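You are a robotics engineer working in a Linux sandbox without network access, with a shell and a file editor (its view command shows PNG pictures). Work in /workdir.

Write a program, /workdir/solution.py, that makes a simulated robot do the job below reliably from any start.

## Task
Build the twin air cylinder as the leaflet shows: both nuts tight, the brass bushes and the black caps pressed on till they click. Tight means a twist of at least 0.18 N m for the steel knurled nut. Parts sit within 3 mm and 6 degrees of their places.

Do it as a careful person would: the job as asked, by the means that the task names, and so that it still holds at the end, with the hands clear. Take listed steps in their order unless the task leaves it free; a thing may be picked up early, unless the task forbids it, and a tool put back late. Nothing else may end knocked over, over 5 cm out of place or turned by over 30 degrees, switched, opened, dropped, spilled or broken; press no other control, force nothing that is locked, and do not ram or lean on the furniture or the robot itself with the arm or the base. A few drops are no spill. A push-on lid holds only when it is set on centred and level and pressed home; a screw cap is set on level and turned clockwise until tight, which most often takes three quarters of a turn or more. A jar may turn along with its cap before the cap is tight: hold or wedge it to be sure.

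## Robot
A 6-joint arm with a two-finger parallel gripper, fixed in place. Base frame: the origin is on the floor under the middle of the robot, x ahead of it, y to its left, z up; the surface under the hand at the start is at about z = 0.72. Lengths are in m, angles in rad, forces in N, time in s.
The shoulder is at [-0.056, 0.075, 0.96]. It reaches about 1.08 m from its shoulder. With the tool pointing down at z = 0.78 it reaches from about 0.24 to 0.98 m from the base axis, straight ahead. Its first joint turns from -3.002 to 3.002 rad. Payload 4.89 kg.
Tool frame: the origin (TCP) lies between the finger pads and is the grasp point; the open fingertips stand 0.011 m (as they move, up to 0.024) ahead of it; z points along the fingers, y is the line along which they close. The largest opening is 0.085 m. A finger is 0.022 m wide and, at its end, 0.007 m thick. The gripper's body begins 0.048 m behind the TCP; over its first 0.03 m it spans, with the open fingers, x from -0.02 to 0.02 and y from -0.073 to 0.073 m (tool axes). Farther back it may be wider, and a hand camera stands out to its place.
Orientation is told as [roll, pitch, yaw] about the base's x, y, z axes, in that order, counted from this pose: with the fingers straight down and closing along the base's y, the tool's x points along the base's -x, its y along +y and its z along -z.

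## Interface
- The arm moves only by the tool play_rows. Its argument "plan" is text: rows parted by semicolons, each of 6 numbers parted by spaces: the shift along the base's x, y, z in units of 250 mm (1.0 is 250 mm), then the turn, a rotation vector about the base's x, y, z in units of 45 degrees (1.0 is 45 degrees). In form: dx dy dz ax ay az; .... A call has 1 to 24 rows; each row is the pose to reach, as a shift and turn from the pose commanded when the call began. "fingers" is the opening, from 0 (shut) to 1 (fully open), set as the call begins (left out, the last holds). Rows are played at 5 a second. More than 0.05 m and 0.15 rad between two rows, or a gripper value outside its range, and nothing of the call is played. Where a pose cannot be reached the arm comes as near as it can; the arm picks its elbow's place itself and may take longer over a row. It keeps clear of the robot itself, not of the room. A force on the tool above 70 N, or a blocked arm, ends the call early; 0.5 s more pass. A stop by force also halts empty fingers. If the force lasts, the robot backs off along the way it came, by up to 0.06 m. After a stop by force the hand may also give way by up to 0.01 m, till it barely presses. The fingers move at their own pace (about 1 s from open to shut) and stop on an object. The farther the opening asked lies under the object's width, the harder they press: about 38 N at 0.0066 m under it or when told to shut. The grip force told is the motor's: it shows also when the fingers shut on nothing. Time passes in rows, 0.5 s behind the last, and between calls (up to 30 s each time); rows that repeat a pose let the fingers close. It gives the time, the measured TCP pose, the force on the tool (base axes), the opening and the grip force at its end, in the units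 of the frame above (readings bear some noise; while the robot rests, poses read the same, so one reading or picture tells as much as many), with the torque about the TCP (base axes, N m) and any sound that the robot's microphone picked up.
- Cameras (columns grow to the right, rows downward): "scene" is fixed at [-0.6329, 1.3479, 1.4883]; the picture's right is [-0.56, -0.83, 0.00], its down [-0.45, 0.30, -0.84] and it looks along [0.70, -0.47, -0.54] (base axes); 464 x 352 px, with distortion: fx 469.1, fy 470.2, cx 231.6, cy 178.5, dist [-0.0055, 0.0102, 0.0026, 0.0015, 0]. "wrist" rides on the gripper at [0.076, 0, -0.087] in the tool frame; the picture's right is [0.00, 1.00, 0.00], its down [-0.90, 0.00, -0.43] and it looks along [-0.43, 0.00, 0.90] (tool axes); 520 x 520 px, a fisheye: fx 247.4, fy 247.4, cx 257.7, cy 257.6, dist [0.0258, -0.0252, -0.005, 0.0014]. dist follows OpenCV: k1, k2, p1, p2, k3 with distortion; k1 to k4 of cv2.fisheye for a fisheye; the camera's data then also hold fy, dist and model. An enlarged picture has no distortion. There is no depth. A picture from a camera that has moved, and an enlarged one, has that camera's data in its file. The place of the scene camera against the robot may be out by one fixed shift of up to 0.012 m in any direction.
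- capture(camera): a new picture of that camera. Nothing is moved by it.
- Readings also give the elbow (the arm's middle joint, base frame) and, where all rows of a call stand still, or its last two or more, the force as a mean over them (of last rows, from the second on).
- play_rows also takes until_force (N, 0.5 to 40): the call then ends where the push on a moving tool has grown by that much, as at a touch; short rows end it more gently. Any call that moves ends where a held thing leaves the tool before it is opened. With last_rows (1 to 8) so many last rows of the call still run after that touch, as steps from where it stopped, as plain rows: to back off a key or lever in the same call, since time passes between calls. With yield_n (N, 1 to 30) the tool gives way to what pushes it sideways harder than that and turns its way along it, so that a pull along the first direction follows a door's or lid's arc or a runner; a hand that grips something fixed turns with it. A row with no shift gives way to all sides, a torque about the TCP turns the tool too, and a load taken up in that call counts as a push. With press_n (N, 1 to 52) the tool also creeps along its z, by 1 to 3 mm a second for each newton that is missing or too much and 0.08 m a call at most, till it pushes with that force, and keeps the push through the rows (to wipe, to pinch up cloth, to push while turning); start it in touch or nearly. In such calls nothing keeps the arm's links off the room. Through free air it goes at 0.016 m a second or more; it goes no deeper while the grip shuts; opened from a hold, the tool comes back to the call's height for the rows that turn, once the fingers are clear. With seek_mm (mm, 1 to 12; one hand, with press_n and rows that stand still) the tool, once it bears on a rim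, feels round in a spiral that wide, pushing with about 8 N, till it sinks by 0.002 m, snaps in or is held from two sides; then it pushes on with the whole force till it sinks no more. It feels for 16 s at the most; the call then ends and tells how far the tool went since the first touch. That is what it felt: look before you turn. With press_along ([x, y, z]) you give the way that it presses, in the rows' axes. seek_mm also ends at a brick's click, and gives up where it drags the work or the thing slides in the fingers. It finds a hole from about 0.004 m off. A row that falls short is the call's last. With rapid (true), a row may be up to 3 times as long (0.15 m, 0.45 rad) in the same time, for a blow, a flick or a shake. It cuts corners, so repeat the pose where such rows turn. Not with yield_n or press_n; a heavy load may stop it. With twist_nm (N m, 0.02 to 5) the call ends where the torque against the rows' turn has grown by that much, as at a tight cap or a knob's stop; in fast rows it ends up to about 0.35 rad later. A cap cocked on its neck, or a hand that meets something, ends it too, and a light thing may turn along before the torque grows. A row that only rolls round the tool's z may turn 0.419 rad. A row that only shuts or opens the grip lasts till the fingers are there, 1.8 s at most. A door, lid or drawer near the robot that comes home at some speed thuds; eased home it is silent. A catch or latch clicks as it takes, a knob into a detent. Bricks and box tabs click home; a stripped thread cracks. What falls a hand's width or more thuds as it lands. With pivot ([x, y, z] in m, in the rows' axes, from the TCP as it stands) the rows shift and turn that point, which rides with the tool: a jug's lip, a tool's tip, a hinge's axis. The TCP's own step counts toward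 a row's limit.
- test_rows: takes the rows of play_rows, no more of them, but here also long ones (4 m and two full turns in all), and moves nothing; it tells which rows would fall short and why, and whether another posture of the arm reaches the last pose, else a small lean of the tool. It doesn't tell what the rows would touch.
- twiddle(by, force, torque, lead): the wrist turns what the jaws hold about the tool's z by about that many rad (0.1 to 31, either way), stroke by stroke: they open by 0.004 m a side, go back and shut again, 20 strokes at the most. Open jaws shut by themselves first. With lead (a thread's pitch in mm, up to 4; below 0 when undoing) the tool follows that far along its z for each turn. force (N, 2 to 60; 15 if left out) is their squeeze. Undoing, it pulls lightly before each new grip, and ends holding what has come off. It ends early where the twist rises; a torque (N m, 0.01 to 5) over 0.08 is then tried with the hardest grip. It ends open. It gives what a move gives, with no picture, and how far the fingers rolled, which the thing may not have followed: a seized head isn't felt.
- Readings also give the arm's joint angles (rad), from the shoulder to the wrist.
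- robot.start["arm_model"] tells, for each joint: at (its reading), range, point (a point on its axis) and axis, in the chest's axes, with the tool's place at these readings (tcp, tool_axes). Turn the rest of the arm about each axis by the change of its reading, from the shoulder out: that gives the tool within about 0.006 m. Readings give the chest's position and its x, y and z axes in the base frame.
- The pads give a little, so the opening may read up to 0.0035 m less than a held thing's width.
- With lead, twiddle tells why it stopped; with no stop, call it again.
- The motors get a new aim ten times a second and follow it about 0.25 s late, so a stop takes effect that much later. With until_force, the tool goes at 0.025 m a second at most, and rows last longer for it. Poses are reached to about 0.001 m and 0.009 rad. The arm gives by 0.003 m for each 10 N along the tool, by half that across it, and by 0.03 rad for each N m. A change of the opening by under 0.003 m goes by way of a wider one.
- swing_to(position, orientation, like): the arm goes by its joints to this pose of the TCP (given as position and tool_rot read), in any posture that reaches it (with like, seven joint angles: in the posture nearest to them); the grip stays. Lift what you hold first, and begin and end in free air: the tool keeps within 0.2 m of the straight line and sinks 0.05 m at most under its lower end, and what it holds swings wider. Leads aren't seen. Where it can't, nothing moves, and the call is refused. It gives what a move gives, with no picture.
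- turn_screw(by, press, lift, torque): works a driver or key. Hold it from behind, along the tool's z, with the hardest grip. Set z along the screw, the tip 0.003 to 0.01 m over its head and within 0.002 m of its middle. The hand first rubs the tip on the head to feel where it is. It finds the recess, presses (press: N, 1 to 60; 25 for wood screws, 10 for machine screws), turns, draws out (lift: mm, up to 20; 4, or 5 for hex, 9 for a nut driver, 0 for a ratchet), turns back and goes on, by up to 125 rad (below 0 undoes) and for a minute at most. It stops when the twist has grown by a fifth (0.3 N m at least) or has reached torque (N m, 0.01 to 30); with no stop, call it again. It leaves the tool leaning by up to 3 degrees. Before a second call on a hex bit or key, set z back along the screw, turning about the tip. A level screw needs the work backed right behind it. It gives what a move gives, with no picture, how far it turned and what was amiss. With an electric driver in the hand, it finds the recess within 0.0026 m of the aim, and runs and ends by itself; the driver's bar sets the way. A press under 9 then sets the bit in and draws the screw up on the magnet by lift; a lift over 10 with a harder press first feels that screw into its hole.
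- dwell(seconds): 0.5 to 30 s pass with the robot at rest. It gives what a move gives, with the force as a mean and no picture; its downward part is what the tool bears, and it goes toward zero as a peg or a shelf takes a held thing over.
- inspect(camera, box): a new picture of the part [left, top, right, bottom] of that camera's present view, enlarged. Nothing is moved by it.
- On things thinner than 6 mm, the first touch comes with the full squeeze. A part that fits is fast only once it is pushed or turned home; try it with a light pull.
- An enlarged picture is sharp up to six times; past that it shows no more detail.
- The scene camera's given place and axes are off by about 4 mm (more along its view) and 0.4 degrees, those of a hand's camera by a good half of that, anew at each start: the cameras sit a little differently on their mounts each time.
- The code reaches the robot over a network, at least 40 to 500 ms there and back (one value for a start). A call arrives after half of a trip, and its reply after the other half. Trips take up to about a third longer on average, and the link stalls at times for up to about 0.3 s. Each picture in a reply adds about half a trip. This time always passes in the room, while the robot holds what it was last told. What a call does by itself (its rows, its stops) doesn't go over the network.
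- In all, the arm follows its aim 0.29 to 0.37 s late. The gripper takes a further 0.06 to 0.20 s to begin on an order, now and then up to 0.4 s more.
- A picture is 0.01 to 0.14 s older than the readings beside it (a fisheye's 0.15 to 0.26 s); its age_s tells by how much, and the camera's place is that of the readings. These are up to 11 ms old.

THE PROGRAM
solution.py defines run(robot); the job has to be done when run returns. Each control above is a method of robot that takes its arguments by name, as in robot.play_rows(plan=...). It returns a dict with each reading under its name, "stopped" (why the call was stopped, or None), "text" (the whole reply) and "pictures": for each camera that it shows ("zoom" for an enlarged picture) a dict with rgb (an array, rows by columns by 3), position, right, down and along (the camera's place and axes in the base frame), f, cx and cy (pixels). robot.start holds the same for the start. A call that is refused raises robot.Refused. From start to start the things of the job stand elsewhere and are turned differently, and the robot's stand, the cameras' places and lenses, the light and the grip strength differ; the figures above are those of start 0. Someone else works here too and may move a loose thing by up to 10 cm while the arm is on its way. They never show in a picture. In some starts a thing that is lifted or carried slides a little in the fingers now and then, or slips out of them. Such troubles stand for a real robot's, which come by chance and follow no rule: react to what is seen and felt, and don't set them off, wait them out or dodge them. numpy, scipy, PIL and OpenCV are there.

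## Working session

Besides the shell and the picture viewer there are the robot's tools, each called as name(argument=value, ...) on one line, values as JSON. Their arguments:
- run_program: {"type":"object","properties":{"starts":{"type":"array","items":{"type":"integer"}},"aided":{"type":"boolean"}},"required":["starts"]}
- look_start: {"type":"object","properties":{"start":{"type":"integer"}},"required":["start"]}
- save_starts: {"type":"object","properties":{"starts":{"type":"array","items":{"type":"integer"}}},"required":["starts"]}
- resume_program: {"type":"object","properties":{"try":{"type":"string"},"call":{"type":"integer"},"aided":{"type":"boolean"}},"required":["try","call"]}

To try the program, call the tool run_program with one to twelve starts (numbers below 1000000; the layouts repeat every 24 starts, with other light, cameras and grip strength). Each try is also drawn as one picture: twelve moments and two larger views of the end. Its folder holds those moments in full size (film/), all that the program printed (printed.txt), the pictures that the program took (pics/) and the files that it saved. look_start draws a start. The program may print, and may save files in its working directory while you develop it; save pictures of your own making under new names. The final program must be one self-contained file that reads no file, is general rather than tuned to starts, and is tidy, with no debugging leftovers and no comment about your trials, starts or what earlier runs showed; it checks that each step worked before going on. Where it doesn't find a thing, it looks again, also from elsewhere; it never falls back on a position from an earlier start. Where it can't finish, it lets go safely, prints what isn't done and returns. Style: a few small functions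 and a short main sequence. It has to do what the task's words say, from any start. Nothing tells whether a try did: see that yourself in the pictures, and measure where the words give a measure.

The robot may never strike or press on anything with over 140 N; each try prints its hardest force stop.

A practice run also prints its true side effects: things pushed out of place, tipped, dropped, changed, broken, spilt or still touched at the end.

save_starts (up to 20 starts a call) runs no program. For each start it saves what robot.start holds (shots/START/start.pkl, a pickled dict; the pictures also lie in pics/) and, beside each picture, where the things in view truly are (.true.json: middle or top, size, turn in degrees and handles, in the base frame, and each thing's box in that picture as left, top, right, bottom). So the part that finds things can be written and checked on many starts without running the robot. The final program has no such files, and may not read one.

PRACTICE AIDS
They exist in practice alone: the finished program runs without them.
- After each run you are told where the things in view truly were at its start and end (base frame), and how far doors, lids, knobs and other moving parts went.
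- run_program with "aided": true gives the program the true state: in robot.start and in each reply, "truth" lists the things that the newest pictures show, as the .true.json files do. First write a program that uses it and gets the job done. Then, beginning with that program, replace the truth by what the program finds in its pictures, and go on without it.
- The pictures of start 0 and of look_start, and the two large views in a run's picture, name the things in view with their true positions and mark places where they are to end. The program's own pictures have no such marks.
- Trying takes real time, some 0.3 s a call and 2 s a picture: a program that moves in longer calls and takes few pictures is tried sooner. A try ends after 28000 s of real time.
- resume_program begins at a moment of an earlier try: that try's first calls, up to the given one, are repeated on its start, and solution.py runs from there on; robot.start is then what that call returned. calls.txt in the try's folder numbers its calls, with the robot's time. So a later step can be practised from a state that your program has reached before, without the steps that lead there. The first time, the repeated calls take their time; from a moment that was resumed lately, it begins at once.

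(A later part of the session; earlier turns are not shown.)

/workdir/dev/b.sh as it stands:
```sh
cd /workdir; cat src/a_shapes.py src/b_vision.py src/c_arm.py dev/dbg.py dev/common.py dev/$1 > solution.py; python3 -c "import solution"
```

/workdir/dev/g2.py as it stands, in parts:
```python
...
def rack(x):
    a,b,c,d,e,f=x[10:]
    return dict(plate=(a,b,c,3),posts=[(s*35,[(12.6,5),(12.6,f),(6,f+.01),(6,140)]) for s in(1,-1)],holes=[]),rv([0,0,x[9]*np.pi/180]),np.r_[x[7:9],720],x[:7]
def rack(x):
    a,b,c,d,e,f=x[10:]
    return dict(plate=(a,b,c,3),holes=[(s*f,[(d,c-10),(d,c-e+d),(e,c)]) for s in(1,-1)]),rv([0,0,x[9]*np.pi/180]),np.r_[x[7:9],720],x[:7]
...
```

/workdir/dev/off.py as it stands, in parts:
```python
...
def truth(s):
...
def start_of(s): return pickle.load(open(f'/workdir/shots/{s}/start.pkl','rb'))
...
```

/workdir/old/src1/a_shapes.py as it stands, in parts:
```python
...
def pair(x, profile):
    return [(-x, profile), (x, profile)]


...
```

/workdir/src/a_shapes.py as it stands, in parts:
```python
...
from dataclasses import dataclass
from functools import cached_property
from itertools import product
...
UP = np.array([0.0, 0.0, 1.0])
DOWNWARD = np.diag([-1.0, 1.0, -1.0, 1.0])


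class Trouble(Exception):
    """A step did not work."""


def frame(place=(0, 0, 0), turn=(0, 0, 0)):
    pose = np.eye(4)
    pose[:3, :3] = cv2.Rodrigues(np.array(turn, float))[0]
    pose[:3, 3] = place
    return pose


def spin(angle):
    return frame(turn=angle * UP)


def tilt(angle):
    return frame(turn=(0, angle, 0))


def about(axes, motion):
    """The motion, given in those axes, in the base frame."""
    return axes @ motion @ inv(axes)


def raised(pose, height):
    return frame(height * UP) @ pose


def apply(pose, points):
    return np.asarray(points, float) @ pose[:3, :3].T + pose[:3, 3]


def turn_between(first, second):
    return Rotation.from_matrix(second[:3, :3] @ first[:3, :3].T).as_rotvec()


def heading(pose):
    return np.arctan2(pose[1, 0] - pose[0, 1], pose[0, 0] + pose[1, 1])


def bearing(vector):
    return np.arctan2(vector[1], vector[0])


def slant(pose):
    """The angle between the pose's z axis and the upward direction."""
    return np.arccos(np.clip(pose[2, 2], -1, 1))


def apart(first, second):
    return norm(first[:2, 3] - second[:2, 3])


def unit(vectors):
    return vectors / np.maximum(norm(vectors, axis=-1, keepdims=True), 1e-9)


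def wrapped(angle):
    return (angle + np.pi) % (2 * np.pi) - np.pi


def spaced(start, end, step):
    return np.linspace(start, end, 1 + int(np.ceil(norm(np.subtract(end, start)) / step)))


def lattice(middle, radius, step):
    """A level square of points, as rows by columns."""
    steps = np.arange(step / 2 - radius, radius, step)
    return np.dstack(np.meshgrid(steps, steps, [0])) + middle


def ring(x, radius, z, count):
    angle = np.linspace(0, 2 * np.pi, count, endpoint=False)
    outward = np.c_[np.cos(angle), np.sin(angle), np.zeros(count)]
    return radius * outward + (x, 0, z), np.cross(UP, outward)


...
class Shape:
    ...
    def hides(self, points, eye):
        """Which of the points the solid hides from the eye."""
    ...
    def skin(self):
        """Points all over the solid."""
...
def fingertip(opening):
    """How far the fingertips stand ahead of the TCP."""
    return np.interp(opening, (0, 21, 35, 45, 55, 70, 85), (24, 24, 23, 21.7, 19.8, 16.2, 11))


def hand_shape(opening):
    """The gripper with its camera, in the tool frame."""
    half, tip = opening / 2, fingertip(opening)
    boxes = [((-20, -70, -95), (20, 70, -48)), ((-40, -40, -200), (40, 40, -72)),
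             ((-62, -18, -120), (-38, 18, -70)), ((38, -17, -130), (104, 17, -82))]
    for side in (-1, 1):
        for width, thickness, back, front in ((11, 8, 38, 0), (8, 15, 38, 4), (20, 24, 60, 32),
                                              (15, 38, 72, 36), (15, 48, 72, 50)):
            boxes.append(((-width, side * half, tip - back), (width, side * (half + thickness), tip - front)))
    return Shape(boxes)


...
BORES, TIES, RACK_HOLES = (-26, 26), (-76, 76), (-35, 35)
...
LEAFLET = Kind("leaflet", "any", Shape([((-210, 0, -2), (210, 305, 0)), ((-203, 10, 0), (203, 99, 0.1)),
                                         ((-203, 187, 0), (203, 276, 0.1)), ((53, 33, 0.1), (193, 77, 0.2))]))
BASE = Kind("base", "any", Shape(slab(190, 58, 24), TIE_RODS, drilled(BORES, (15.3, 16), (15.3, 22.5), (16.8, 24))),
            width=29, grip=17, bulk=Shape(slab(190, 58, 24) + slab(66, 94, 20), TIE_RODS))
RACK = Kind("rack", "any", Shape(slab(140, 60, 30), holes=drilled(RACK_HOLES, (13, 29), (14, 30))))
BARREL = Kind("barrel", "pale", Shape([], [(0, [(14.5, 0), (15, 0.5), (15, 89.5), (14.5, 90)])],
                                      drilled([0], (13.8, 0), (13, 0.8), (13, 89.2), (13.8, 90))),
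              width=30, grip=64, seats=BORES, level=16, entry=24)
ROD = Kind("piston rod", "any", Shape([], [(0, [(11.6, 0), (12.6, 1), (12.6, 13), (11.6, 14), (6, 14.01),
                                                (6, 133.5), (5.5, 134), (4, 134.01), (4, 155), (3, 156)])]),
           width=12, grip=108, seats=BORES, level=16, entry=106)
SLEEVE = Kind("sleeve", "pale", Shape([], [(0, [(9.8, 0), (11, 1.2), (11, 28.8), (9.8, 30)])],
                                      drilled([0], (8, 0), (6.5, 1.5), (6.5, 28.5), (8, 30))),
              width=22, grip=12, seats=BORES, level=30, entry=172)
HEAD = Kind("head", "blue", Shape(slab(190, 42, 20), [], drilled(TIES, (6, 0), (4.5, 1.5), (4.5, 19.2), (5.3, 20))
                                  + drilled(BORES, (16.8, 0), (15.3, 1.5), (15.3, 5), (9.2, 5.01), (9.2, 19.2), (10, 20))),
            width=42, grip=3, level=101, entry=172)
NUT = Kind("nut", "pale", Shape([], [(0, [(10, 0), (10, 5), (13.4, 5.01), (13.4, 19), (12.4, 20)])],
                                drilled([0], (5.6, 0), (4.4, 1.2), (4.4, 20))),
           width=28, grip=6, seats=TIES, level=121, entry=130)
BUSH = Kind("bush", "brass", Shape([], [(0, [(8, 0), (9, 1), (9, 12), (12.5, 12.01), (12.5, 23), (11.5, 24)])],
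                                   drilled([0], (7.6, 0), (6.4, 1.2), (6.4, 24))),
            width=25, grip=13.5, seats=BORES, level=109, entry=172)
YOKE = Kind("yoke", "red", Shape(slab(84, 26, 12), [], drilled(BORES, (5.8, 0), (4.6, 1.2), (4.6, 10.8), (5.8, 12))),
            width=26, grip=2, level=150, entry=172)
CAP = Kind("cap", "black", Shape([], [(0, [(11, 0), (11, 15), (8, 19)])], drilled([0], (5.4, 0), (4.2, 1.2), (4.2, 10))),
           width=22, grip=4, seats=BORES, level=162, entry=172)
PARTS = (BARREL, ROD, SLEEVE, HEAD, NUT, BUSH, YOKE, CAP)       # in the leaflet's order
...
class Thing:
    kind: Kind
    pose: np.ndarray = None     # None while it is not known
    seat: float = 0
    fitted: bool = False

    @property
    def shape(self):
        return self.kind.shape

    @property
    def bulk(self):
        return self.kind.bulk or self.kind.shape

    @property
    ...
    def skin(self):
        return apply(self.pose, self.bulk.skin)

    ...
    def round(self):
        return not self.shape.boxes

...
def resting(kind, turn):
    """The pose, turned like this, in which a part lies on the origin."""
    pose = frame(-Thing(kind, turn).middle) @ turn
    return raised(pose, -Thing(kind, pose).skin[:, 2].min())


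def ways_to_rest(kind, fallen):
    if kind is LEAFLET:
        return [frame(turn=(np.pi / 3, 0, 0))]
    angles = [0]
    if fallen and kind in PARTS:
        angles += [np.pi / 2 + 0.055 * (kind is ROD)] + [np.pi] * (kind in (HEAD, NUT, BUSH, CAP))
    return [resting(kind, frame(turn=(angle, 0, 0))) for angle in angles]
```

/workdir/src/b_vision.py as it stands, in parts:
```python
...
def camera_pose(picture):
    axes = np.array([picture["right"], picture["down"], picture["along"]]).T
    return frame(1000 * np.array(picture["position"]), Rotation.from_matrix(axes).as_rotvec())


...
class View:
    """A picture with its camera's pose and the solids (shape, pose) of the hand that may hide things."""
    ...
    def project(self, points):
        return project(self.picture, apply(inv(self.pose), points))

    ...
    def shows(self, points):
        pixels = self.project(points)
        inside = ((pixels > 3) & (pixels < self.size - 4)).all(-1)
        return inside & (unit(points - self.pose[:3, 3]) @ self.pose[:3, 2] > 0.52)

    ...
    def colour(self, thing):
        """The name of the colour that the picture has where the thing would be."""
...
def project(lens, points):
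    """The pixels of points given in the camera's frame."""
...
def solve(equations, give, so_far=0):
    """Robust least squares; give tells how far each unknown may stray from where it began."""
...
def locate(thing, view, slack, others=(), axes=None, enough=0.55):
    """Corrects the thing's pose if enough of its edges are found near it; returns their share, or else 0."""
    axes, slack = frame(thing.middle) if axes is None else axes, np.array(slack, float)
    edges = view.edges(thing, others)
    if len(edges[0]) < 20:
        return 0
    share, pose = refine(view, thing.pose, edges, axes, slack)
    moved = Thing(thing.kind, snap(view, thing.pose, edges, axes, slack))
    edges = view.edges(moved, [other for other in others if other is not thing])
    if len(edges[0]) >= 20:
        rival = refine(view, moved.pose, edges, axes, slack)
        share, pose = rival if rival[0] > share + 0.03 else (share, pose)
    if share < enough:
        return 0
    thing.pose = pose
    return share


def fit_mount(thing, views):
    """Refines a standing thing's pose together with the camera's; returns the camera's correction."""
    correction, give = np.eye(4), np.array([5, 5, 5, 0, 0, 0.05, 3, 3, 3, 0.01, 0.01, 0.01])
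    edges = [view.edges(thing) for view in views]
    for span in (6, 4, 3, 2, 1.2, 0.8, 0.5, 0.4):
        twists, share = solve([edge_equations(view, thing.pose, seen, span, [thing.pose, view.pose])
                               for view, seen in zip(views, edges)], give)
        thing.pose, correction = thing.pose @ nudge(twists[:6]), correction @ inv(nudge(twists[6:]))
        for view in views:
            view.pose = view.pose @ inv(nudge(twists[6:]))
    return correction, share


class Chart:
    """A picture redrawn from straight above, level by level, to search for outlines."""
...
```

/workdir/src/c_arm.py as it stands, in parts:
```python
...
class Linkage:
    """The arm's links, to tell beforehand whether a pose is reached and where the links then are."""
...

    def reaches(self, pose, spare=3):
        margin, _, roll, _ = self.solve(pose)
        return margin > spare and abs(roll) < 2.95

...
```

View /tmp/m.png

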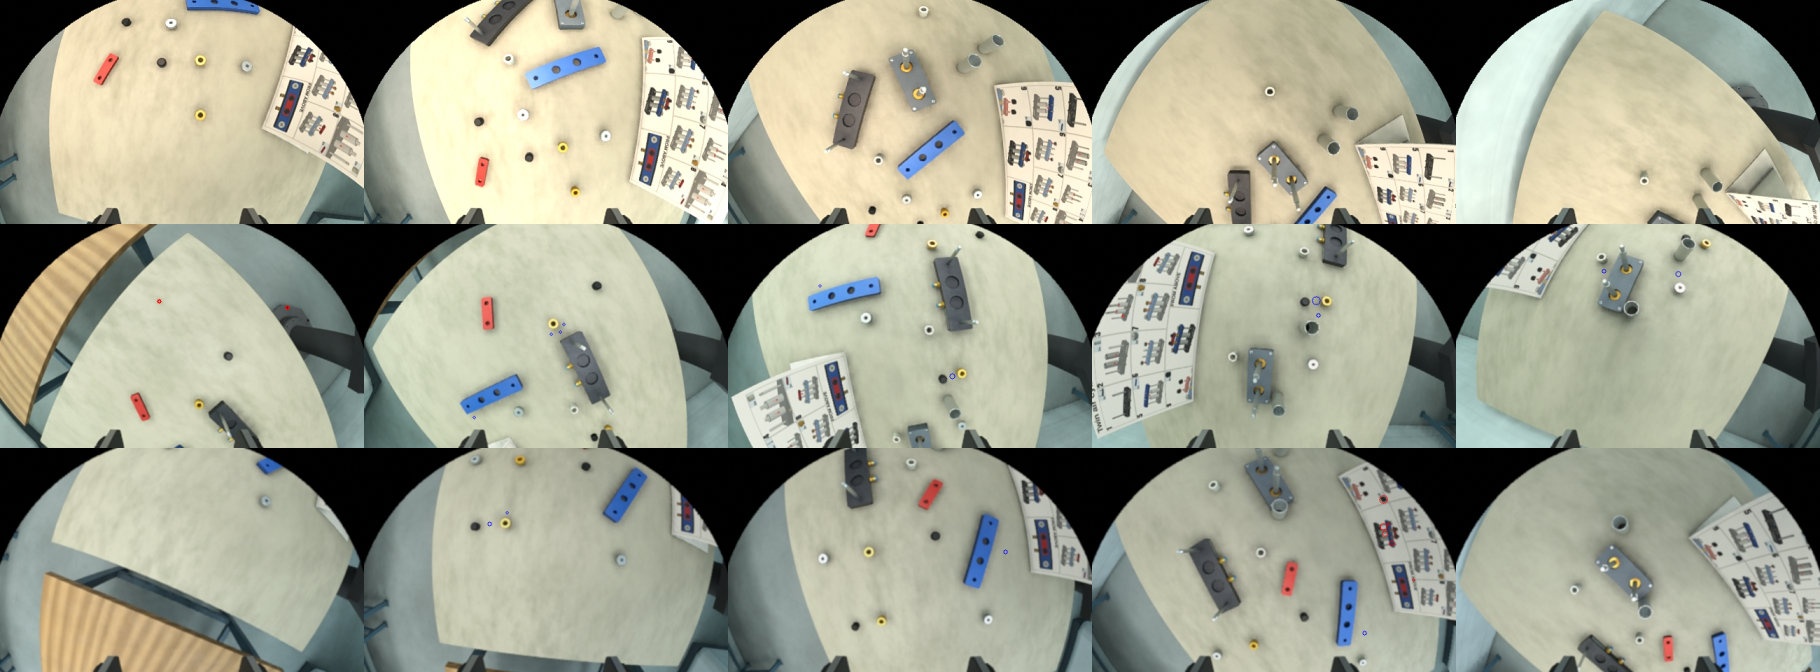

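```bash
cd /workdir && python3 - <<'EOF'
s=open('src/a_shapes.py').read()
a=s.index('def ways_to_rest(')
s=s[:a]+'''def ways_to_rest(kind, fallen):
    angles = [0]
    if fallen and Thing(kind).round:
        angles += [np.pi / 2 + 0.055 * (kind is ROD)] + [np.pi] * (kind in (NUT, BUSH, CAP))
    return [resting(kind, tilt(angle)) for angle in angles]


'''
s=s.replace('from functools import cached_property','from functools import cache, cached_property')
s=s.replace('def hand_shape(opening):','@cache\ndef hand_shape(opening):')
s=s.replace('''DOWNWARD = np.diag([-1.0, 1.0, -1.0, 1.0])
''','''DOWNWARD = np.diag([-1.0, 1.0, -1.0, 1.0])
ALL_ROUND = np.linspace(0, 2 * np.pi, 24, endpoint=False)
EITHER_WAY = np.array([0, np.pi])
''')
open('src/a_shapes.py','w').write(s)

s=open('src/b_vision.py').read()
s=s.replace('''    """Corrects the thing's pose if enough of its edges are found near it; returns their share, or else 0."""
    axes, slack = frame(thing.middle) if axes is None else axes, np.array(slack, float)
    edges = view.edges(thing, others)
    if len(edges[0]) < 20:
        return 0
''','''    """Corrects the thing's pose. Returns the share of its edges found: 0 for too few, None if it is hidden."""
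    axes, slack = frame(thing.middle) if axes is None else axes, np.array(slack, float)
    edges = view.edges(thing, others)
    if len(edges[0]) < 20:
        return None
''')
open('src/b_vision.py','w').write(s)

s=open('src/c_arm.py').read()
a=s.index('    def reaches(')
s=s[:a]+'''    def roll(self, pose):
        return self.solve(pose)[2]

    def drawn_in(self, pose, spare):
        """The pose, shifted toward the robot as far as is needed to have that much reach to spare."""
        inward = unit((self.shoulder - pose[:3, 3]) * (1, 1, 0))
        shifted = (frame(distance * inward) @ pose for distance in range(0, 500, 5))
        return next((nearer for nearer in shifted if self.solve(nearer)[0] > spare), pose)

    def between(self, start, end, step=40):
        """Poses along the straight way, turning the way that the last joint allows."""
        ends = []
        for pose in (start, end):
            _, pan, roll, _ = self.solve(pose)
            yaw = pan - roll + wrapped(heading(pose @ DOWNWARD) - pan + roll)
            ends.append(np.r_[pose[:3, 3], turn_between(spin(yaw) @ DOWNWARD, pose), yaw])
        change = ends[1] - ends[0]
        count = int(max(norm(change[:3]) / step, (norm(change[3:6]) + abs(change[6])) / 0.14)) + 1
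        return [frame(row[:3], row[3:6]) @ spin(row[6]) @ DOWNWARD for row in np.linspace(*ends, count + 1)[1:]]


class Arm:
    """The robot's controls. It keeps the measured pose and the commanded one (the aim)."""

    def __init__(self, robot):
        self.robot, self.links = robot, Linkage(robot.start)
        self.lens = robot.start["pictures"]["wrist"]
        self.clicked = False
        self.note(robot.start)
        self.mount = inv(self.pose) @ camera_pose(self.lens)
        self.told_axes = self.mount[:3, :3]

    def note(self, reply, goal=None):
        """Takes in a reply; tells whether the move ended at the push or twist that it was to end at."""
        turn = Rotation.from_euler("xyz", reply["tool_rot"]).as_rotvec()
        self.pose = self.aim = frame(1000 * np.array(reply["position"]), turn) @ DOWNWARD
        self.opening, self.joints = 1000 * reply["grip_width"], reply["joint angles"]
        self.force = np.array(reply.get("mean force", reply["wrist_force"]))
        heard, stopped = str(reply.get("heard")), reply.get("stopped")
        self.clicked = "pop" not in heard and (self.clicked or "snap" in heard or "click" in heard)
        if stopped and "asked" not in stopped:
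            raise Trouble(stopped)
        if not stopped and goal is not None and norm((goal - self.pose)[:3, 3]) < 5:
            self.aim = goal
        return bool(stopped)

    def play(self, poses, opening=None, **options):
        if opening is not None:
            options["fingers"] = float(np.clip(opening / 85, 0, 1))
        for first in range(0, len(poses), 24):
            batch = poses[first:first + 24]
            if first and self.aim is not poses[first - 1]:
                self.move(poses[first - 1])
            rows = [np.r_[(pose - self.aim)[:3, 3] / 250, turn_between(self.aim, pose) / (np.pi / 4)] for pose in batch]
            plan = "; ".join(" ".join(f"{number:.6f}" for number in row) for row in rows)
            if self.note(self.robot.play_rows(plan=plan, **options), None if "press_n" in options else batch[-1]):
                return True
        return False

    def move(self, pose, step=40, **options):
        return self.play(self.links.between(self.aim, pose, step), **options)

    def lift(self, height):
        self.move(raised(self.aim, height), 14)

    def settle(self, pose):
        """Takes up a pose that is close by, whatever the aim was before."""
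        angles = Rotation.from_matrix((pose @ DOWNWARD)[:3, :3]).as_euler("xyz")
        self.note(self.robot.swing_to(position=(pose[:3, 3] / 1000).tolist(), orientation=angles.tolist(),
                                      like=self.joints), pose)

    def lower(self, pose, force=7):
        """Moves slowly to the pose; tells whether it got there without meeting anything."""
        self.play([self.aim] * 3)
        free = self.force
        for _ in range(5):
            if not self.move(pose, 5, until_force=force):
                return True
            self.play([raised(self.aim, -1)] * 4)
            if norm(self.force - free) > 1.5:
                break
        return False

    def grip(self, opening):
        self.play([self.aim], opening)

    def press(self, force, rows):
        """Pushes down; returns how far the tool sank."""
        before = self.pose
        self.play([self.aim] * rows, press_n=force, press_along=[0, 0, -1])
        return (before - self.pose)[2, 3]

    def look(self, points=None, margin=8):
        """A picture of the hand's camera, enlarged around the points if some are given."""
        if points is None:
            picture = self.robot.capture(camera="wrist")["pictures"]["wrist"]
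        else:
            size = min(self.lens["rgb"].shape[:2])
            pixels = np.clip(project(self.lens, apply(inv(self.pose @ self.mount), points)), 0, size)
            half = np.clip(np.ptp(pixels, axis=0).max() / 2 + margin, size / 12, size / 3)
            middle = np.clip((pixels.min(0) + pixels.max(0)) / 2, half, size - half)
            box = np.r_[middle - half, middle + half].round().tolist()
            picture = self.robot.inspect(camera="wrist", box=box)["pictures"]["zoom"]
        self.pose = self.pose.copy()
        self.pose[:3, :3] = camera_pose(picture)[:3, :3] @ self.told_axes.T
        return View(picture, self.pose @ self.mount, [(hand_shape(round(self.opening) + 1), self.pose)])


'''
open('src/c_arm.py','w').write(s)
EOF
cat > src/d_bench.py <<'EOF'
# ---------------------------------------------------------------- the bench

class Bench:
    """What is known of the things on the table, and what the hand holds."""

    def __init__(self, robot):
        self.arm = Arm(robot)
        self.table = 720.0
        self.leaflet, self.base, self.rack = Thing(LEAFLET), Thing(BASE), Thing(RACK)
        self.parts = [Thing(kind, seat=seat) for kind in PARTS for seat in kind.seats]
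        self.held, self.hold = None, None       # the thing in the hand and its pose in the tool frame
        self.footprints = []
        picture = robot.start["pictures"]["scene"]
        self.scene = View(picture, camera_pose(picture))
        along, eye = self.scene.pose[:3, 2:].T
        self.centre = eye + along * (self.table - eye[2]) / along[2]

    def all(self, kind):
        return [part for part in self.parts if part.kind is kind]

    def known(self, but=None):
        return [thing for thing in (self.leaflet, self.base, self.rack, *self.parts)
                if thing.pose is not None and thing is not but]

    def missing(self):
        return [thing for thing in (self.base, self.rack, *self.parts) if thing.pose is None and not thing.fitted]

    def obstacles(self, but=None):
        return np.vstack([np.zeros((0, 3))] + [thing.skin for thing in self.known(but)])

    def seat(self, part):
        return self.base.pose @ frame((part.seat, 0, part.kind.level))

    def set_base(self, pose):
        self.base.pose = pose
        for part in self.parts:
            if part.fitted:
                part.pose = None if pose is None else self.seat(part)

    def on_table(self, place):
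        """Whether the place lies well between things that were seen to stand on the table."""
        outline = cv2.convexHull(np.float32(np.vstack(self.footprints)[:, :2]))
        return cv2.pointPolygonTest(outline, tuple(map(float, place[:2])), True) > 25

    def room(self, tools, opening, obstacles, least=0, loaded=False):
        """The smallest gap that arm, hand and load keep at these tool poses; negative out of reach."""
        hand, room = hand_shape(round(opening)), 30
        for tool in tools:
            spare, _, roll, links = self.arm.links.solve(tool)
            heights = apply(tool, hand.corners)[:, 2] - self.table
            if spare < 4 or abs(roll) > 2.92 or heights.min() < 1.5:
                return -99
            near = obstacles[norm(obstacles - apply(tool, (0, 0, -40)), axis=1) < 210]
            gaps = [hand.gap(apply(inv(tool), near)), heights[hand.corners[:, 2] < -30] - 5]
            gaps += [link_gap(link, obstacles, self.table) - 12 for link in links]
            if loaded:
                gaps.append(self.held.bulk.gap(apply(inv(tool @ self.hold), near)))
            room = np.hstack(gaps).min(initial=room)
            if room < least:
                break
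        return room

    def lowest(self, tool):
        """The height over the table of the fingertips or of what they hold."""
        load = apply(tool @ self.hold, self.held.bulk.skin)[:, 2] if self.held else []
        return np.min(load, initial=tool[2, 3] - 28) - self.table

    def way(self, goal, opening):
        """The corners of a clear way up, across and down to the goal."""
        links, obstacles, ends = self.arm.links, self.obstacles(self.held), (self.arm.aim, goal)

        def room(tools, least):
            return self.room(tools, opening, obstacles, least, bool(self.held))

        first, last = (min(11, room([end], -99) - 1) for end in ends)
        for height, spare in product(range(105, 380, 20), (6, 50, 110)):
            up, over = (links.drawn_in(raised(end, max(0, height - self.lowest(end))), spare) for end in ends)
            legs = ((up, over, 12), (over, goal, last), (ends[0], up, first))
            if all(room(links.between(start, end, 15), least) >= least for start, end, least in legs):
                return [ends[0], up, over, goal]
        raise Trouble("there is no clear way for the arm")

    def travel(self, goal, opening=None):
        corners = self.way(goal, max(opening or 0, self.arm.opening))
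        legs = [self.arm.links.between(start, end) + [end] for start, end in zip(corners, corners[1:])
                if not np.allclose(start, end)]
        self.arm.play(sum(legs, []) + [goal], opening)
        self.check_hold()

    def holding(self):
        return bool(self.held) and abs(self.arm.opening - self.held.kind.width) < 4

    def check_hold(self):
        if self.held and not self.holding():
            raise Trouble(f"the {self.held.kind.name} is not in the fingers")

    def look(self, points=None, margin=8):
        view = self.arm.look(points, margin)
        if self.held:
            self.held.pose = self.arm.pose @ self.hold
        return view

    def check(self, thing, slack):
        """Looks whether the thing is about where it should be, and corrects its pose."""
        return locate(thing, self.look(thing.skin, 14), slack, self.known())


def link_gap(link, obstacles, table):
    start, end, radius = link
    low = min(start[2], end[2]) - radius
    offsets = obstacles[obstacles[:, 2] > low - 45] - start
    along = np.clip(offsets @ (end - start) / norm(end - start) ** 2, 0, 1)
    return (norm(offsets - along[:, None] * (end - start), axis=1) - radius).min(initial=low - table)


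# ---------------------------------------------------------------- finding things

def slack_on_table(thing, distance):
    turns = not thing.round or abs(thing.pose[2, 2]) < 0.5
    return distance, distance, 0, 0, 0, turns * 2 * distance / np.ptp(thing.shape.skin, axis=0).max()


def find_leaflet(bench):
    guesses = Chart(bench.scene, bench.centre, 816).guesses(LEAFLET, frame(turn=(np.pi / 3, 0, 0)))
    guesses = [guess for _, guess in guesses if norm(guess.pose[:3, 3] - bench.centre) < 560][:6]
    if guesses:
        best = max(guesses, key=lambda guess: locate(guess, bench.scene, slack_on_table(guess, 12), enough=0) or 0)
        bench.leaflet.pose = best.pose


def vantage(bench, place, yaw):
    """The tool pose with the camera high over the place."""
    links = bench.arm.links
    over = frame(np.r_[place[:2], bench.table + 350], (bearing(place - links.shoulder) + yaw) * UP)
    return links.drawn_in(over @ DOWNWARD @ frame((-bench.arm.mount[0, 3], 0, 0)), 25)


def vantages(bench):
    """Two passes over the table, along different arcs round the robot."""
    shoulder = bench.arm.links.shoulder
    middle = bearing(bench.centre - shoulder)
    side = 1 if wrapped(bearing(bench.arm.pose[:3, 3] - shoulder) - middle) > 0 else -1
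    for radius, yaw, angles in ((740, 1.57, np.linspace(0.6, -0.6, 5)), (620, -1.57, np.linspace(-0.8, 0.8, 6)),
                                (860, -2.4, np.linspace(0.7, -0.7, 6))):
        for angle in angles:
            yield vantage(bench, shoulder + apply(spin(middle + side * angle), (radius, 0, 0)), yaw)


def is_new(bench, guess, view):
    """Whether a thing of this kind is missing, and no known thing explains what is seen there."""
    eye, middle = view.pose[:3, 3], apply(guess.pose, (0.9 if guess.upright else 0.5) * guess.height * UP)
    behind = eye + (middle - eye) * (eye[2] - bench.table) / (eye[2] - middle[2]) + ring(0, 7, 0, 6)[0]
    return any(thing.kind is guess.kind for thing in bench.missing()) and not any(
        (thing.shape.gap(apply(inv(thing.pose), guess.skin)) < -4).any()
        or thing.shape.hides(apply(inv(thing.pose), behind), apply(inv(thing.pose), eye)).mean() > 0.4
        for thing in bench.known())


def likeness(bench, guess, view):
    share = locate(guess, view, slack_on_table(guess, 6), bench.known(), enough=0.5)
    return share if share and guess.kind.colour in ("any", view.colour(guess)) else 0


def adopt(bench, guess, view):
    thing = next(thing for thing in bench.missing() if thing.kind is guess.kind)
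    thing.pose, thing.view = guess.pose, view
    bench.footprints.append(thing.skin)
    bench.set_base(bench.base.pose)


def scan(bench, fallen):
    """Takes a wide picture, then a close one of each place where a missing thing may be."""
    wide = bench.look()
    if bench.leaflet.pose is not None and wide.shows(bench.leaflet.skin).mean() > 0.3:
        locate(bench.leaflet, wide, (36, 36, 0, 0, 0, 0.04))
    chart = Chart(wide, np.r_[wide.pose[:2, 3], bench.table], 408)
    ranked = [(score + (not guess.round), guess) for kind in dict.fromkeys(thing.kind for thing in bench.missing())
              if fallen or kind is not ROD for rest in ways_to_rest(kind, fallen)
              for score, guess in chart.guesses(kind, rest) if guess.round or kind.colour in ("any", wide.colour(guess))]
    guesses = [guess for _, guess in sorted(ranked, key=lambda pair: -pair[0])]
    while guesses:
        batch = [guesses.pop(0)]
        if is_new(bench, batch[0], wide):
            view = bench.look(batch[0].skin)
            batch += [guess for guess in guesses if view.shows(guess.skin).all() and is_new(bench, guess, wide)]
            shares = {guess: likeness(bench, guess, view) for guess in batch}
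            for guess in sorted(batch, key=shares.get, reverse=True):
                if shares[guess] > 0.5 + 0.15 * guess.round and is_new(bench, guess, view):
                    adopt(bench, guess, view)
            guesses = [guess for guess in guesses if guess not in batch]
    scan_rack(bench, wide)


def scan_rack(bench, wide):
    for hole in RACK_HOLES if bench.rack.pose is not None else ():
        guess, rods = Thing(ROD, bench.rack.pose @ frame((hole, 0, 5))), [rod.pose for rod in bench.all(ROD)]
        if any(pose is None for pose in rods) and all(pose is None or apart(pose, guess.pose) > 20 for pose in rods):
            if wide.shows(guess.skin).all():
                view = bench.look(guess.skin)
                if locate(guess, view, (3, 3, 0, 0, 0, 0), bench.known(), enough=0.45):
                    adopt(bench, guess, view)


def search(bench, near=None):
    """Looks for what is missing: first round a place, if one is given, then all over the table."""
    close_by = [] if near is None else [vantage(bench, near + (shift, shift, 0), yaw)
                                        for shift, yaw in ((0, 1.57), (60, 0.3), (-60, -1.57))]
    for count, pose in enumerate(close_by + list(vantages(bench))):
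        if bench.missing():
            bench.travel(pose, None if bench.held else 85)
            scan(bench, fallen=near is not None or count > 10)
    if bench.missing():
        raise Trouble("not found: " + ", ".join(thing.kind.name for thing in bench.missing()))


def calibrate(bench):
    """Looks at the base from several sides to learn how the camera sits and how high the table is."""
    arm, base, obstacles, views = bench.arm, bench.base, bench.obstacles(), []
    for yaw, lean, aside, distance in ((2.2, 0, 60, 190), (1.0, 0.35, 0, 210), (-0.2, 0, -60, 190),
                                       (-1.2, -0.3, 0, 220), (-2.1, 0, 0, 190)):
        facing = frame(base.pose[:3, 3], (bearing(base.pose[:3, 3]) + yaw) * UP) @ tilt(lean) @ DOWNWARD
        poses = (arm.links.drawn_in(facing @ frame((0, aside, -distance - more)), 15 + more / 2) for more in range(0, 160, 30))
        pose = next((pose for pose in poses if bench.room([pose], 85, obstacles) > 18), None)
        if pose is not None:
            bench.travel(pose, 85)
            views.append(bench.look(base.skin))
            if not locate(Thing(BASE, base.pose), views[-1], (9, 9, 4, 0, 0, 0.04), bench.known(base), enough=0.4):
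                raise Lost(base)
    correction, share = fit_mount(base, views, bench.known())
    if share < 0.4:
        raise Lost(base)
    arm.mount, rise = arm.mount @ correction, base.pose[2, 3] - bench.table
    bench.table += rise
    for thing in bench.known(base):
        thing.pose = raised(thing.pose, rise)
        if thing.view:
            corrected = View(thing.view.picture, thing.view.pose @ correction)
            locate(thing, corrected, slack_on_table(thing, 8), bench.known(), enough=0.45)


EOF
cat > src/e_steps.py <<'EOF'
# ---------------------------------------------------------------- picking up and putting down

@dataclass
class Grasp:
    tool: np.ndarray
    opening: float
    hold: np.ndarray                # the thing's pose in the tool frame once the fingers have shut
    drop: float                     # the length of the way down to it
    via: np.ndarray = None          # where to put the thing down for a better grasp


def grasp_of(bench, thing, yaw, lean, skew=0, offset=0):
    """A grasp that leans about its closing line; a skew one turns the thing as the fingers shut."""
    kind, pose = thing.kind, thing.pose
    anchor = apply(pose, kind.grip * UP)
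    if not thing.upright:
        anchor = apply(pose, np.clip((kind.grip + thing.height) / 2, 18.5, 60) * UP)
        anchor[2] = max(bench.table + 2.5, anchor[2] - 9)
    if thing.round and abs(pose[2, 2]) > 0.5:
        pose = about(frame(anchor), spin(yaw + np.pi / 2 - bearing(pose[:3, 1]))) @ pose
    pad = frame(anchor, yaw * UP) @ frame((offset, 0, 11 * (abs(np.sin(lean)) + np.cos(lean))))
    hand = tilt(lean) @ DOWNWARD @ frame((0, 0, 11 - fingertip(kind.width)))
    opening = min(85, kind.width / np.cos(skew) + 28 * abs(np.tan(skew)) + 14)
    return Grasp(pad @ spin(skew) @ hand, opening, inv(pad @ hand) @ pose, thing.skin[:, 2].max() - anchor[2] + 22)


def grasp_styles(thing):
    """Leans, skews and offsets along the thing, the simplest first."""
    plate = thing.kind in (HEAD, YOKE)
    skews = (0, 0.2, 0.4, 0.6, 0.8)[:4 + (thing.kind is YOKE)] if plate else [0]
    offsets = (0, 20) if plate else [0] if thing.upright else (0, 7)
    styles = sorted(product((0, 0.1, 0.2, 0.32, 0.45, 0.58, 0.7, 0.87), skews, offsets), key=lambda style: np.dot(style, (1, 2, 0.02)))
    return [list(product(*({-size, size} for size in style))) for style in styles]


def ease(bench, tool, drop, opening, obstacles, roll=None):
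    """How good it is to come down to this tool pose: much room and little turning; negative if there is no room."""
    room = bench.room([raised(tool, height) for height in spaced(0, drop, 15)], opening, obstacles, 1.5)
    turn = bench.arm.links.roll(tool) - (bench.arm.joints[-1] if roll is None else roll)
    return -1 if room < 1.5 else min(room, 14) + 0.4 * (6 - abs(turn))


def free_place(bench, thing, hold):
    """A pose well within reach for the thing: standing, or lying if it is upside down now."""
    obstacles, links = bench.obstacles(thing), bench.arm.links
    spots = [spot for spot in lattice(np.r_[bench.centre[:2], bench.table], 600, 30).reshape(-1, 3)
             if bench.on_table(spot) and links.solve(frame(spot + 100 * UP) @ DOWNWARD)[0] > 60]
    wanted = 70 + np.ptp(thing.shape.skin[:, 0]) / 2
    spots.sort(key=lambda spot: norm(spot - thing.middle) / 8 - min(wanted, norm((obstacles - spot)[:, :2], axis=1).min()))
    rests = [resting(thing.kind, tilt(angle)) for angle in ([0] if slant(thing.pose) < 2.3 else [-np.pi / 2, np.pi / 2])]
    for spot in spots[:12]:
        poses = [frame(spot, yaw * UP) @ rest for yaw in ALL_ROUND for rest in rests]
        merits = [ease(bench, pose @ inv(hold), 60, thing.kind.width + 14, obstacles) for pose in poses]
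        if max(merits) > 8:
            return poses[np.argmax(merits)]
    return None


def plan_grasp(bench, thing):
    yaws = bearing(thing.pose[:3, 1]) - np.pi / 2 * (thing.kind is not BASE)
    yaws += ALL_ROUND if thing.round and abs(thing.pose[2, 2]) > 0.5 else EITHER_WAY
    own = thing.skin[norm((thing.skin - thing.middle)[:, :2], axis=1) > 55]
    obstacles = np.vstack([bench.obstacles(thing), own])
    for styles in grasp_styles(thing):
        grasps = [grasp_of(bench, thing, yaw, *style) for yaw in yaws for style in styles]
        merits = [ease(bench, grasp.tool, grasp.drop, grasp.opening, obstacles) for grasp in grasps]
        for index in np.argsort(merits)[::-1][:min(8, np.count_nonzero(np.array(merits) > 0))]:
            grasp = grasps[index]
            if thing.upright and abs(styles[0][0]) <= 0.35 * (thing.kind in (ROD, BASE)) and styles[0][1:] == (0, 0):
                return grasp
            grasp.via = free_place(bench, thing, grasp.hold)
            if grasp.via is not None:
                return grasp
    raise Trouble(f"the {thing.kind.name} cannot be grasped where it is")


def pick_up(bench, thing):
    arm, grasp, planned = bench.arm, plan_grasp(bench, thing), thing.pose
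    bench.travel(raised(grasp.tool, grasp.drop), grasp.opening)
    if not bench.check(thing, slack_on_table(thing, 6)):
        raise Lost(thing)
    tool = thing.pose @ inv(planned) @ grasp.tool
    arm.settle(raised(tool, grasp.drop - 15))
    if not arm.lower(tool) and (arm.pose - tool)[2, 3] > 2:
        raise Lost(thing)
    arm.grip(0)
    bench.held, bench.hold = thing, inv(arm.pose) @ tool @ grasp.hold
    bench.hold[1, 3] = 0
    bench.check_hold()
    return grasp


def measure_hold(bench, also=()):
    """Looks how the thing sits in the fingers; the picture also covers the points given."""
    arm, thing = bench.arm, bench.held
    view = bench.look(np.vstack([apply(arm.pose @ bench.hold, thing.shape.skin), *also]), 12)
    pads = arm.pose @ frame((0, 0, 13))
    for slack in ((2, 0.5, 2, 0.005, 0.03, 0.005), (7, 0.5, 9, 0.005, 0.2, 0.005), (12, 0.5, 16, 0.005, 0.6, 0.005)):
        if (locate(thing, view, slack, axes=pads, enough=0.45) or 0) > 0.7:
            break
    bench.hold = inv(arm.pose) @ thing.pose
    return view


def let_go(bench, height):
    arm, thing = bench.arm, bench.held
    arm.grip(thing.kind.width + 9)
    bench.held = None
    arm.lift(max(5, height - bench.lowest(arm.aim)))


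def put_down(bench, pose):
    arm, thing = bench.arm, bench.held
    bench.travel(raised(pose, 30) @ inv(bench.hold))
    measure_hold(bench)
    arm.move(raised(pose, 10) @ inv(bench.hold), 10)
    for _ in range(5):
        if arm.press(5, 3) < 1:
            break
    thing.pose = pose
    let_go(bench, thing.skin[:, 2].max() - bench.table + 15)


def take(bench, part):
    """Picks the part up as it is needed, by way of the table if it is far off or has fallen over."""
    for _ in range(5):
        grasp = pick_up(bench, part)
        bench.arm.lift(grasp.drop)
        if grasp.via is None:
            return
        put_down(bench, grasp.via)
    raise Trouble(f"no good grasp of the {part.kind.name} was found")


def workable(bench, pose):
    """Whether the upright hand can work all over a base that stands so."""
    facing = spin(bearing(pose[:3, 3])) @ DOWNWARD
    places = [*product(BORES, [0], (100, 280)), *product(TIES, [0], (150, 215))]
    obstacles = bench.obstacles()
    high = obstacles[obstacles[:, 2] > bench.table + 170]
    return bench.room([frame(place) @ facing for place in apply(pose, places)], 40, high) > 10


def bring_base_near(bench):
    arm, base, obstacles = bench.arm, bench.base, bench.obstacles(bench.base)
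    if workable(bench, base.pose):
        return
    for height, shift in product((0, 36), sorted(lattice((0, 0, 0), 240, 12).reshape(-1, 3), key=norm)):
        way = [raised(frame(part) @ base.pose, height) for part in spaced(0.2 * shift, shift, 10)] + [frame(shift) @ base.pose]
        if (workable(bench, frame(shift - 8 * unit(shift)) @ base.pose) and bench.on_table(way[-1][:3, 3])
                and all(base.bulk.gap(apply(inv(pose), obstacles)).min() > 8 for pose in way)):
            grasp = pick_up(bench, base)
            low = arm.pose
            for pose in (raised(low, height + 4), raised(frame(shift) @ low, height + 4), frame(shift) @ low):
                arm.move(pose, 6)
            bench.set_base(way[-1])
            let_go(bench, grasp.drop + 10)
            if not bench.check(base, slack_on_table(base, 8)):
                raise Lost(base)
            return
    raise Trouble("there is no free place within reach for the base")


# ---------------------------------------------------------------- fitting

PITCH = 1.25
SLEEVE_RELEASE = 102        # a sleeve is let go once its foot is inside the barrel
THREAD_START = 128.5        # a nut rests here before it is turned


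def check_assembly(bench):
    """Corrects the assembly's pose by its topmost plate."""
    head = bench.all(HEAD)[0]
    plate = head if head.fitted else bench.base
    share = bench.check(plate, slack_on_table(plate, 4))
    if share:
        bench.set_base(raised(plate.pose, -plate.kind.level))
    return share


def over_seat(bench, part, hold, depth, roll=None):
    """The turn of the part on its seat that leaves the hand the most room."""
    turns = [spin(yaw) for yaw in (ALL_ROUND if part.round else EITHER_WAY)]
    seat, obstacles = raised(bench.seat(part), depth - part.kind.level), bench.obstacles(part)
    return max(turns, key=lambda turn: ease(bench, seat @ turn @ inv(hold), part.kind.entry + 35 - depth,
                                            part.kind.width + 9, obstacles, roll))


def line_up(bench, part, depth):
    """Brings the held part just over the place where it goes in."""
    arm, kind = bench.arm, part.kind
    turn = over_seat(bench, part, bench.hold, depth, -2.4 if kind is NUT else None)
    bench.travel(raised(bench.seat(part) @ turn, kind.entry - kind.level + 35) @ inv(bench.hold))
    if check_assembly(bench) == 0 and kind is BARREL:
        raise Lost(bench.base)
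    guide = {ROD: BARREL, SLEEVE: ROD, BUSH: ROD, YOKE: ROD, CAP: ROD}.get(kind)
    guides = [other for other in bench.all(guide) if part.seat in (0, other.seat)]
    view = measure_hold(bench, [other.skin[other.shape.skin[:, 2] > other.height - 25] for other in guides])
    shifts = [(other.pose - bench.seat(other))[:3, 3] for other in guides
              if locate(other, view, (3, 3, 0, 0, 0, 0), bench.known())]
    goal = frame(np.mean(shifts or [np.zeros(3)], axis=0)) @ raised(bench.seat(part) @ turn, kind.entry - kind.level)
    arm.move(raised(goal, 9) @ inv(bench.hold), 15)
    for height in (4, 5.5, 4, 5.5):
        arm.settle(raised(goal, height) @ inv(bench.hold))
        if apart(arm.pose @ bench.hold, goal) < 0.6:
            break


def height_held(bench):
    bench.check_hold()
    return (bench.arm.pose @ bench.hold)[2, 3] - bench.table


def sink(bench, part, depth):
    """Lets the held part down with a light push till it rests at that depth."""
    for _ in range(12):
        left = height_held(bench) - depth
        if part.kind is SLEEVE and left < 2:
            return
        if bench.arm.press(8 if part.kind is HEAD else 6, int(np.clip(left / 2.4 - 1, 2, 24))) < 0.7:
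            break
    if abs(height_held(bench) - depth) > 2.5:
        raise Trouble(f"the {part.kind.name} stopped {height_held(bench) - depth:.1f} mm over its seat")


def press_till_click(bench, part):
    for force in (12, 20):
        if not bench.arm.clicked:
            bench.arm.press(force, 5)
            bench.arm.press(2, 10)
    if not bench.arm.clicked:
        raise Trouble(f"the {part.kind.name} did not click")


def start_thread(bench):
    arm = bench.arm
    axis = frame((arm.pose @ bench.hold)[:3, 3])
    arm.play([about(axis, spin(-angle)) @ arm.aim for angle in spaced(0.14, 3, 0.14)], press_n=5, twist_nm=0.15)


def check_seated(bench, part, depth):
    """Looks at the part that was let go: a sleeve must have sunk out of sight, all else must be in place."""
    bench.arm.play([bench.arm.aim])
    part.pose = expected = raised(bench.seat(part), depth - part.kind.level)
    seen = bench.check(part, (3, 3, 4, 0, 0, 0.03 * (not part.round)))
    if part.kind is not SLEEVE and (not seen or norm((part.pose - expected)[:3, 3]) > 3):
        raise Lost(part)
    if part.kind in (BUSH, CAP) and not bench.arm.clicked:
        raise Trouble(f"the {part.kind.name} came loose again")


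def fit(bench, part):
    depth = {SLEEVE: SLEEVE_RELEASE, NUT: THREAD_START}.get(part.kind, part.kind.level)
    if not bench.held:
        take(bench, part)
    line_up(bench, part, depth)
    bench.arm.clicked = False
    sink(bench, part, depth)
    if part.kind in (BUSH, CAP):
        press_till_click(bench, part)
    if part.kind is NUT:
        start_thread(bench)
    part.pose = bench.arm.pose @ bench.hold
    let_go(bench, 140 if part.kind is BARREL else 182)
    check_seated(bench, part, depth)
    if part.kind is NUT:
        run_down(bench, part)
    part.fitted = True
    bench.set_base(bench.base.pose)


# ---------------------------------------------------------------- the nuts

def nut_grasp(bench, nut, roll):
    tool = frame(nut.pose[:3, 3] + 32 * UP) @ DOWNWARD
    return tool @ spin(roll - bench.arm.links.roll(tool))


def nut_gap(bench, nut):
    """How far the nut is seen to be over the head."""
    if not bench.check(nut, (2, 2, 3, 0, 0, 0)):
        raise Lost(nut)
    return (nut.pose - bench.seat(nut))[2, 3]


def reach_for_nut(bench, nut):
    tool = nut_grasp(bench, nut, np.clip(bench.arm.joints[-1], -2.7, 2.7))
    bench.travel(raised(tool, 55), NUT.width + 8)
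    nut_gap(bench, nut)
    tool[:3, 3] = nut_grasp(bench, nut, 0)[:3, 3]
    bench.arm.move(raised(tool, 22), 15)
    bench.arm.settle(raised(tool, 16))
    if not bench.arm.lower(tool):
        raise Trouble("the fingers do not get round the nut")


def stroke(bench, nut, turn, step, opening, **options):
    """Winds the open hand back, shuts it and turns the nut clockwise; tells whether the twist rose."""
    arm, start = bench.arm, nut_grasp(bench, nut, -2.7)
    arm.play([start @ spin(angle) for angle in spaced(arm.links.roll(arm.aim) + 2.7, 0, 0.4)], rapid=True)
    arm.grip(opening)
    return arm.play([raised(arm.aim @ spin(angle), -PITCH * angle / (2 * np.pi)) for angle in spaced(0, turn, step)[1:]], **options)


def run_down(bench, nut):
    """Screws the nut down to the head, but no further: one nut alone would lever the head up."""
    reach_for_nut(bench, nut)
    for _ in range(14):
        gap = nut_gap(bench, nut)
        if gap < 0.45:
            bench.arm.lift(60)
            return
        push = {"press_n": 5} if gap > 7 else {}
        stroke(bench, nut, min(5.4, (gap - 0.15) * 2 * np.pi / PITCH), 0.4, NUT.width - 4, twist_nm=0.15, **push)
        bench.arm.grip(NUT.width + 5)
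    raise Trouble("the nut does not run down its thread")


def tighten(bench, nut):
    arm = bench.arm
    reach_for_nut(bench, nut)
    for _ in range(6):
        tight = stroke(bench, nut, 2.4, 0.1, 0, twist_nm=0.23)
        if tight:
            arm.play([arm.aim @ spin(angle) for angle in spaced(0.05, 0.35, 0.05)])
        arm.grip(NUT.width + 5)
        if tight and abs(nut_gap(bench, nut)) < 1.5:
            arm.lift(60)
            return
    raise Trouble("the nut does not get tight")


# ---------------------------------------------------------------- the job

def recover(bench, trouble):
    """Backs off, and looks for whatever was lost."""
    arm, lost = bench.arm, getattr(trouble, "thing", None)
    near = lost.middle if lost else arm.pose[:3, 3]
    if bench.held and not bench.holding():
        lost, bench.held = bench.held, None
    if not bench.held:
        arm.grip(arm.opening + 6)
    clear = raised(arm.pose, max(5, 185 - bench.lowest(arm.pose)))
    arm.move(arm.links.drawn_in(clear, 6), 10)
    if lost is bench.base:
        bench.set_base(None)
    elif lost and not lost.fitted:
        lost.pose = None
    search(bench, near)


def persist(bench, step, *arguments):
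    """Does the step, and recovers and tries again if it goes wrong."""
    for tries_left in range(5, -1, -1):
        try:
            return step(bench, *arguments)
        except (Trouble, bench.arm.robot.Refused) as trouble:
            if not tries_left:
                raise
            print(f"Trying again: {trouble}")
            recover(bench, trouble)


def withdraw(bench):
    """Puts down what the hand still holds and takes the hand clear."""
    if bench.holding():
        bench.held.pose = bench.arm.pose @ bench.hold
        place = free_place(bench, bench.held, bench.hold)
        if place is not None:
            put_down(bench, place)
    bench.held = None
    bench.arm.grip(bench.arm.opening + 6)
    clear = raised(bench.arm.aim, max(0, 240 - bench.lowest(bench.arm.aim)))
    bench.travel(bench.arm.links.drawn_in(clear, 60))


def run(robot):
    bench, tight = Bench(robot), False
    try:
        find_leaflet(bench)
        search(bench)
        persist(bench, calibrate)
        persist(bench, bring_base_near)
        for kind in PARTS:
            for part in bench.all(kind):
                persist(bench, fit, part)
            if kind is NUT:
                first, second = bench.all(NUT)
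                for nut in (second, first, second):
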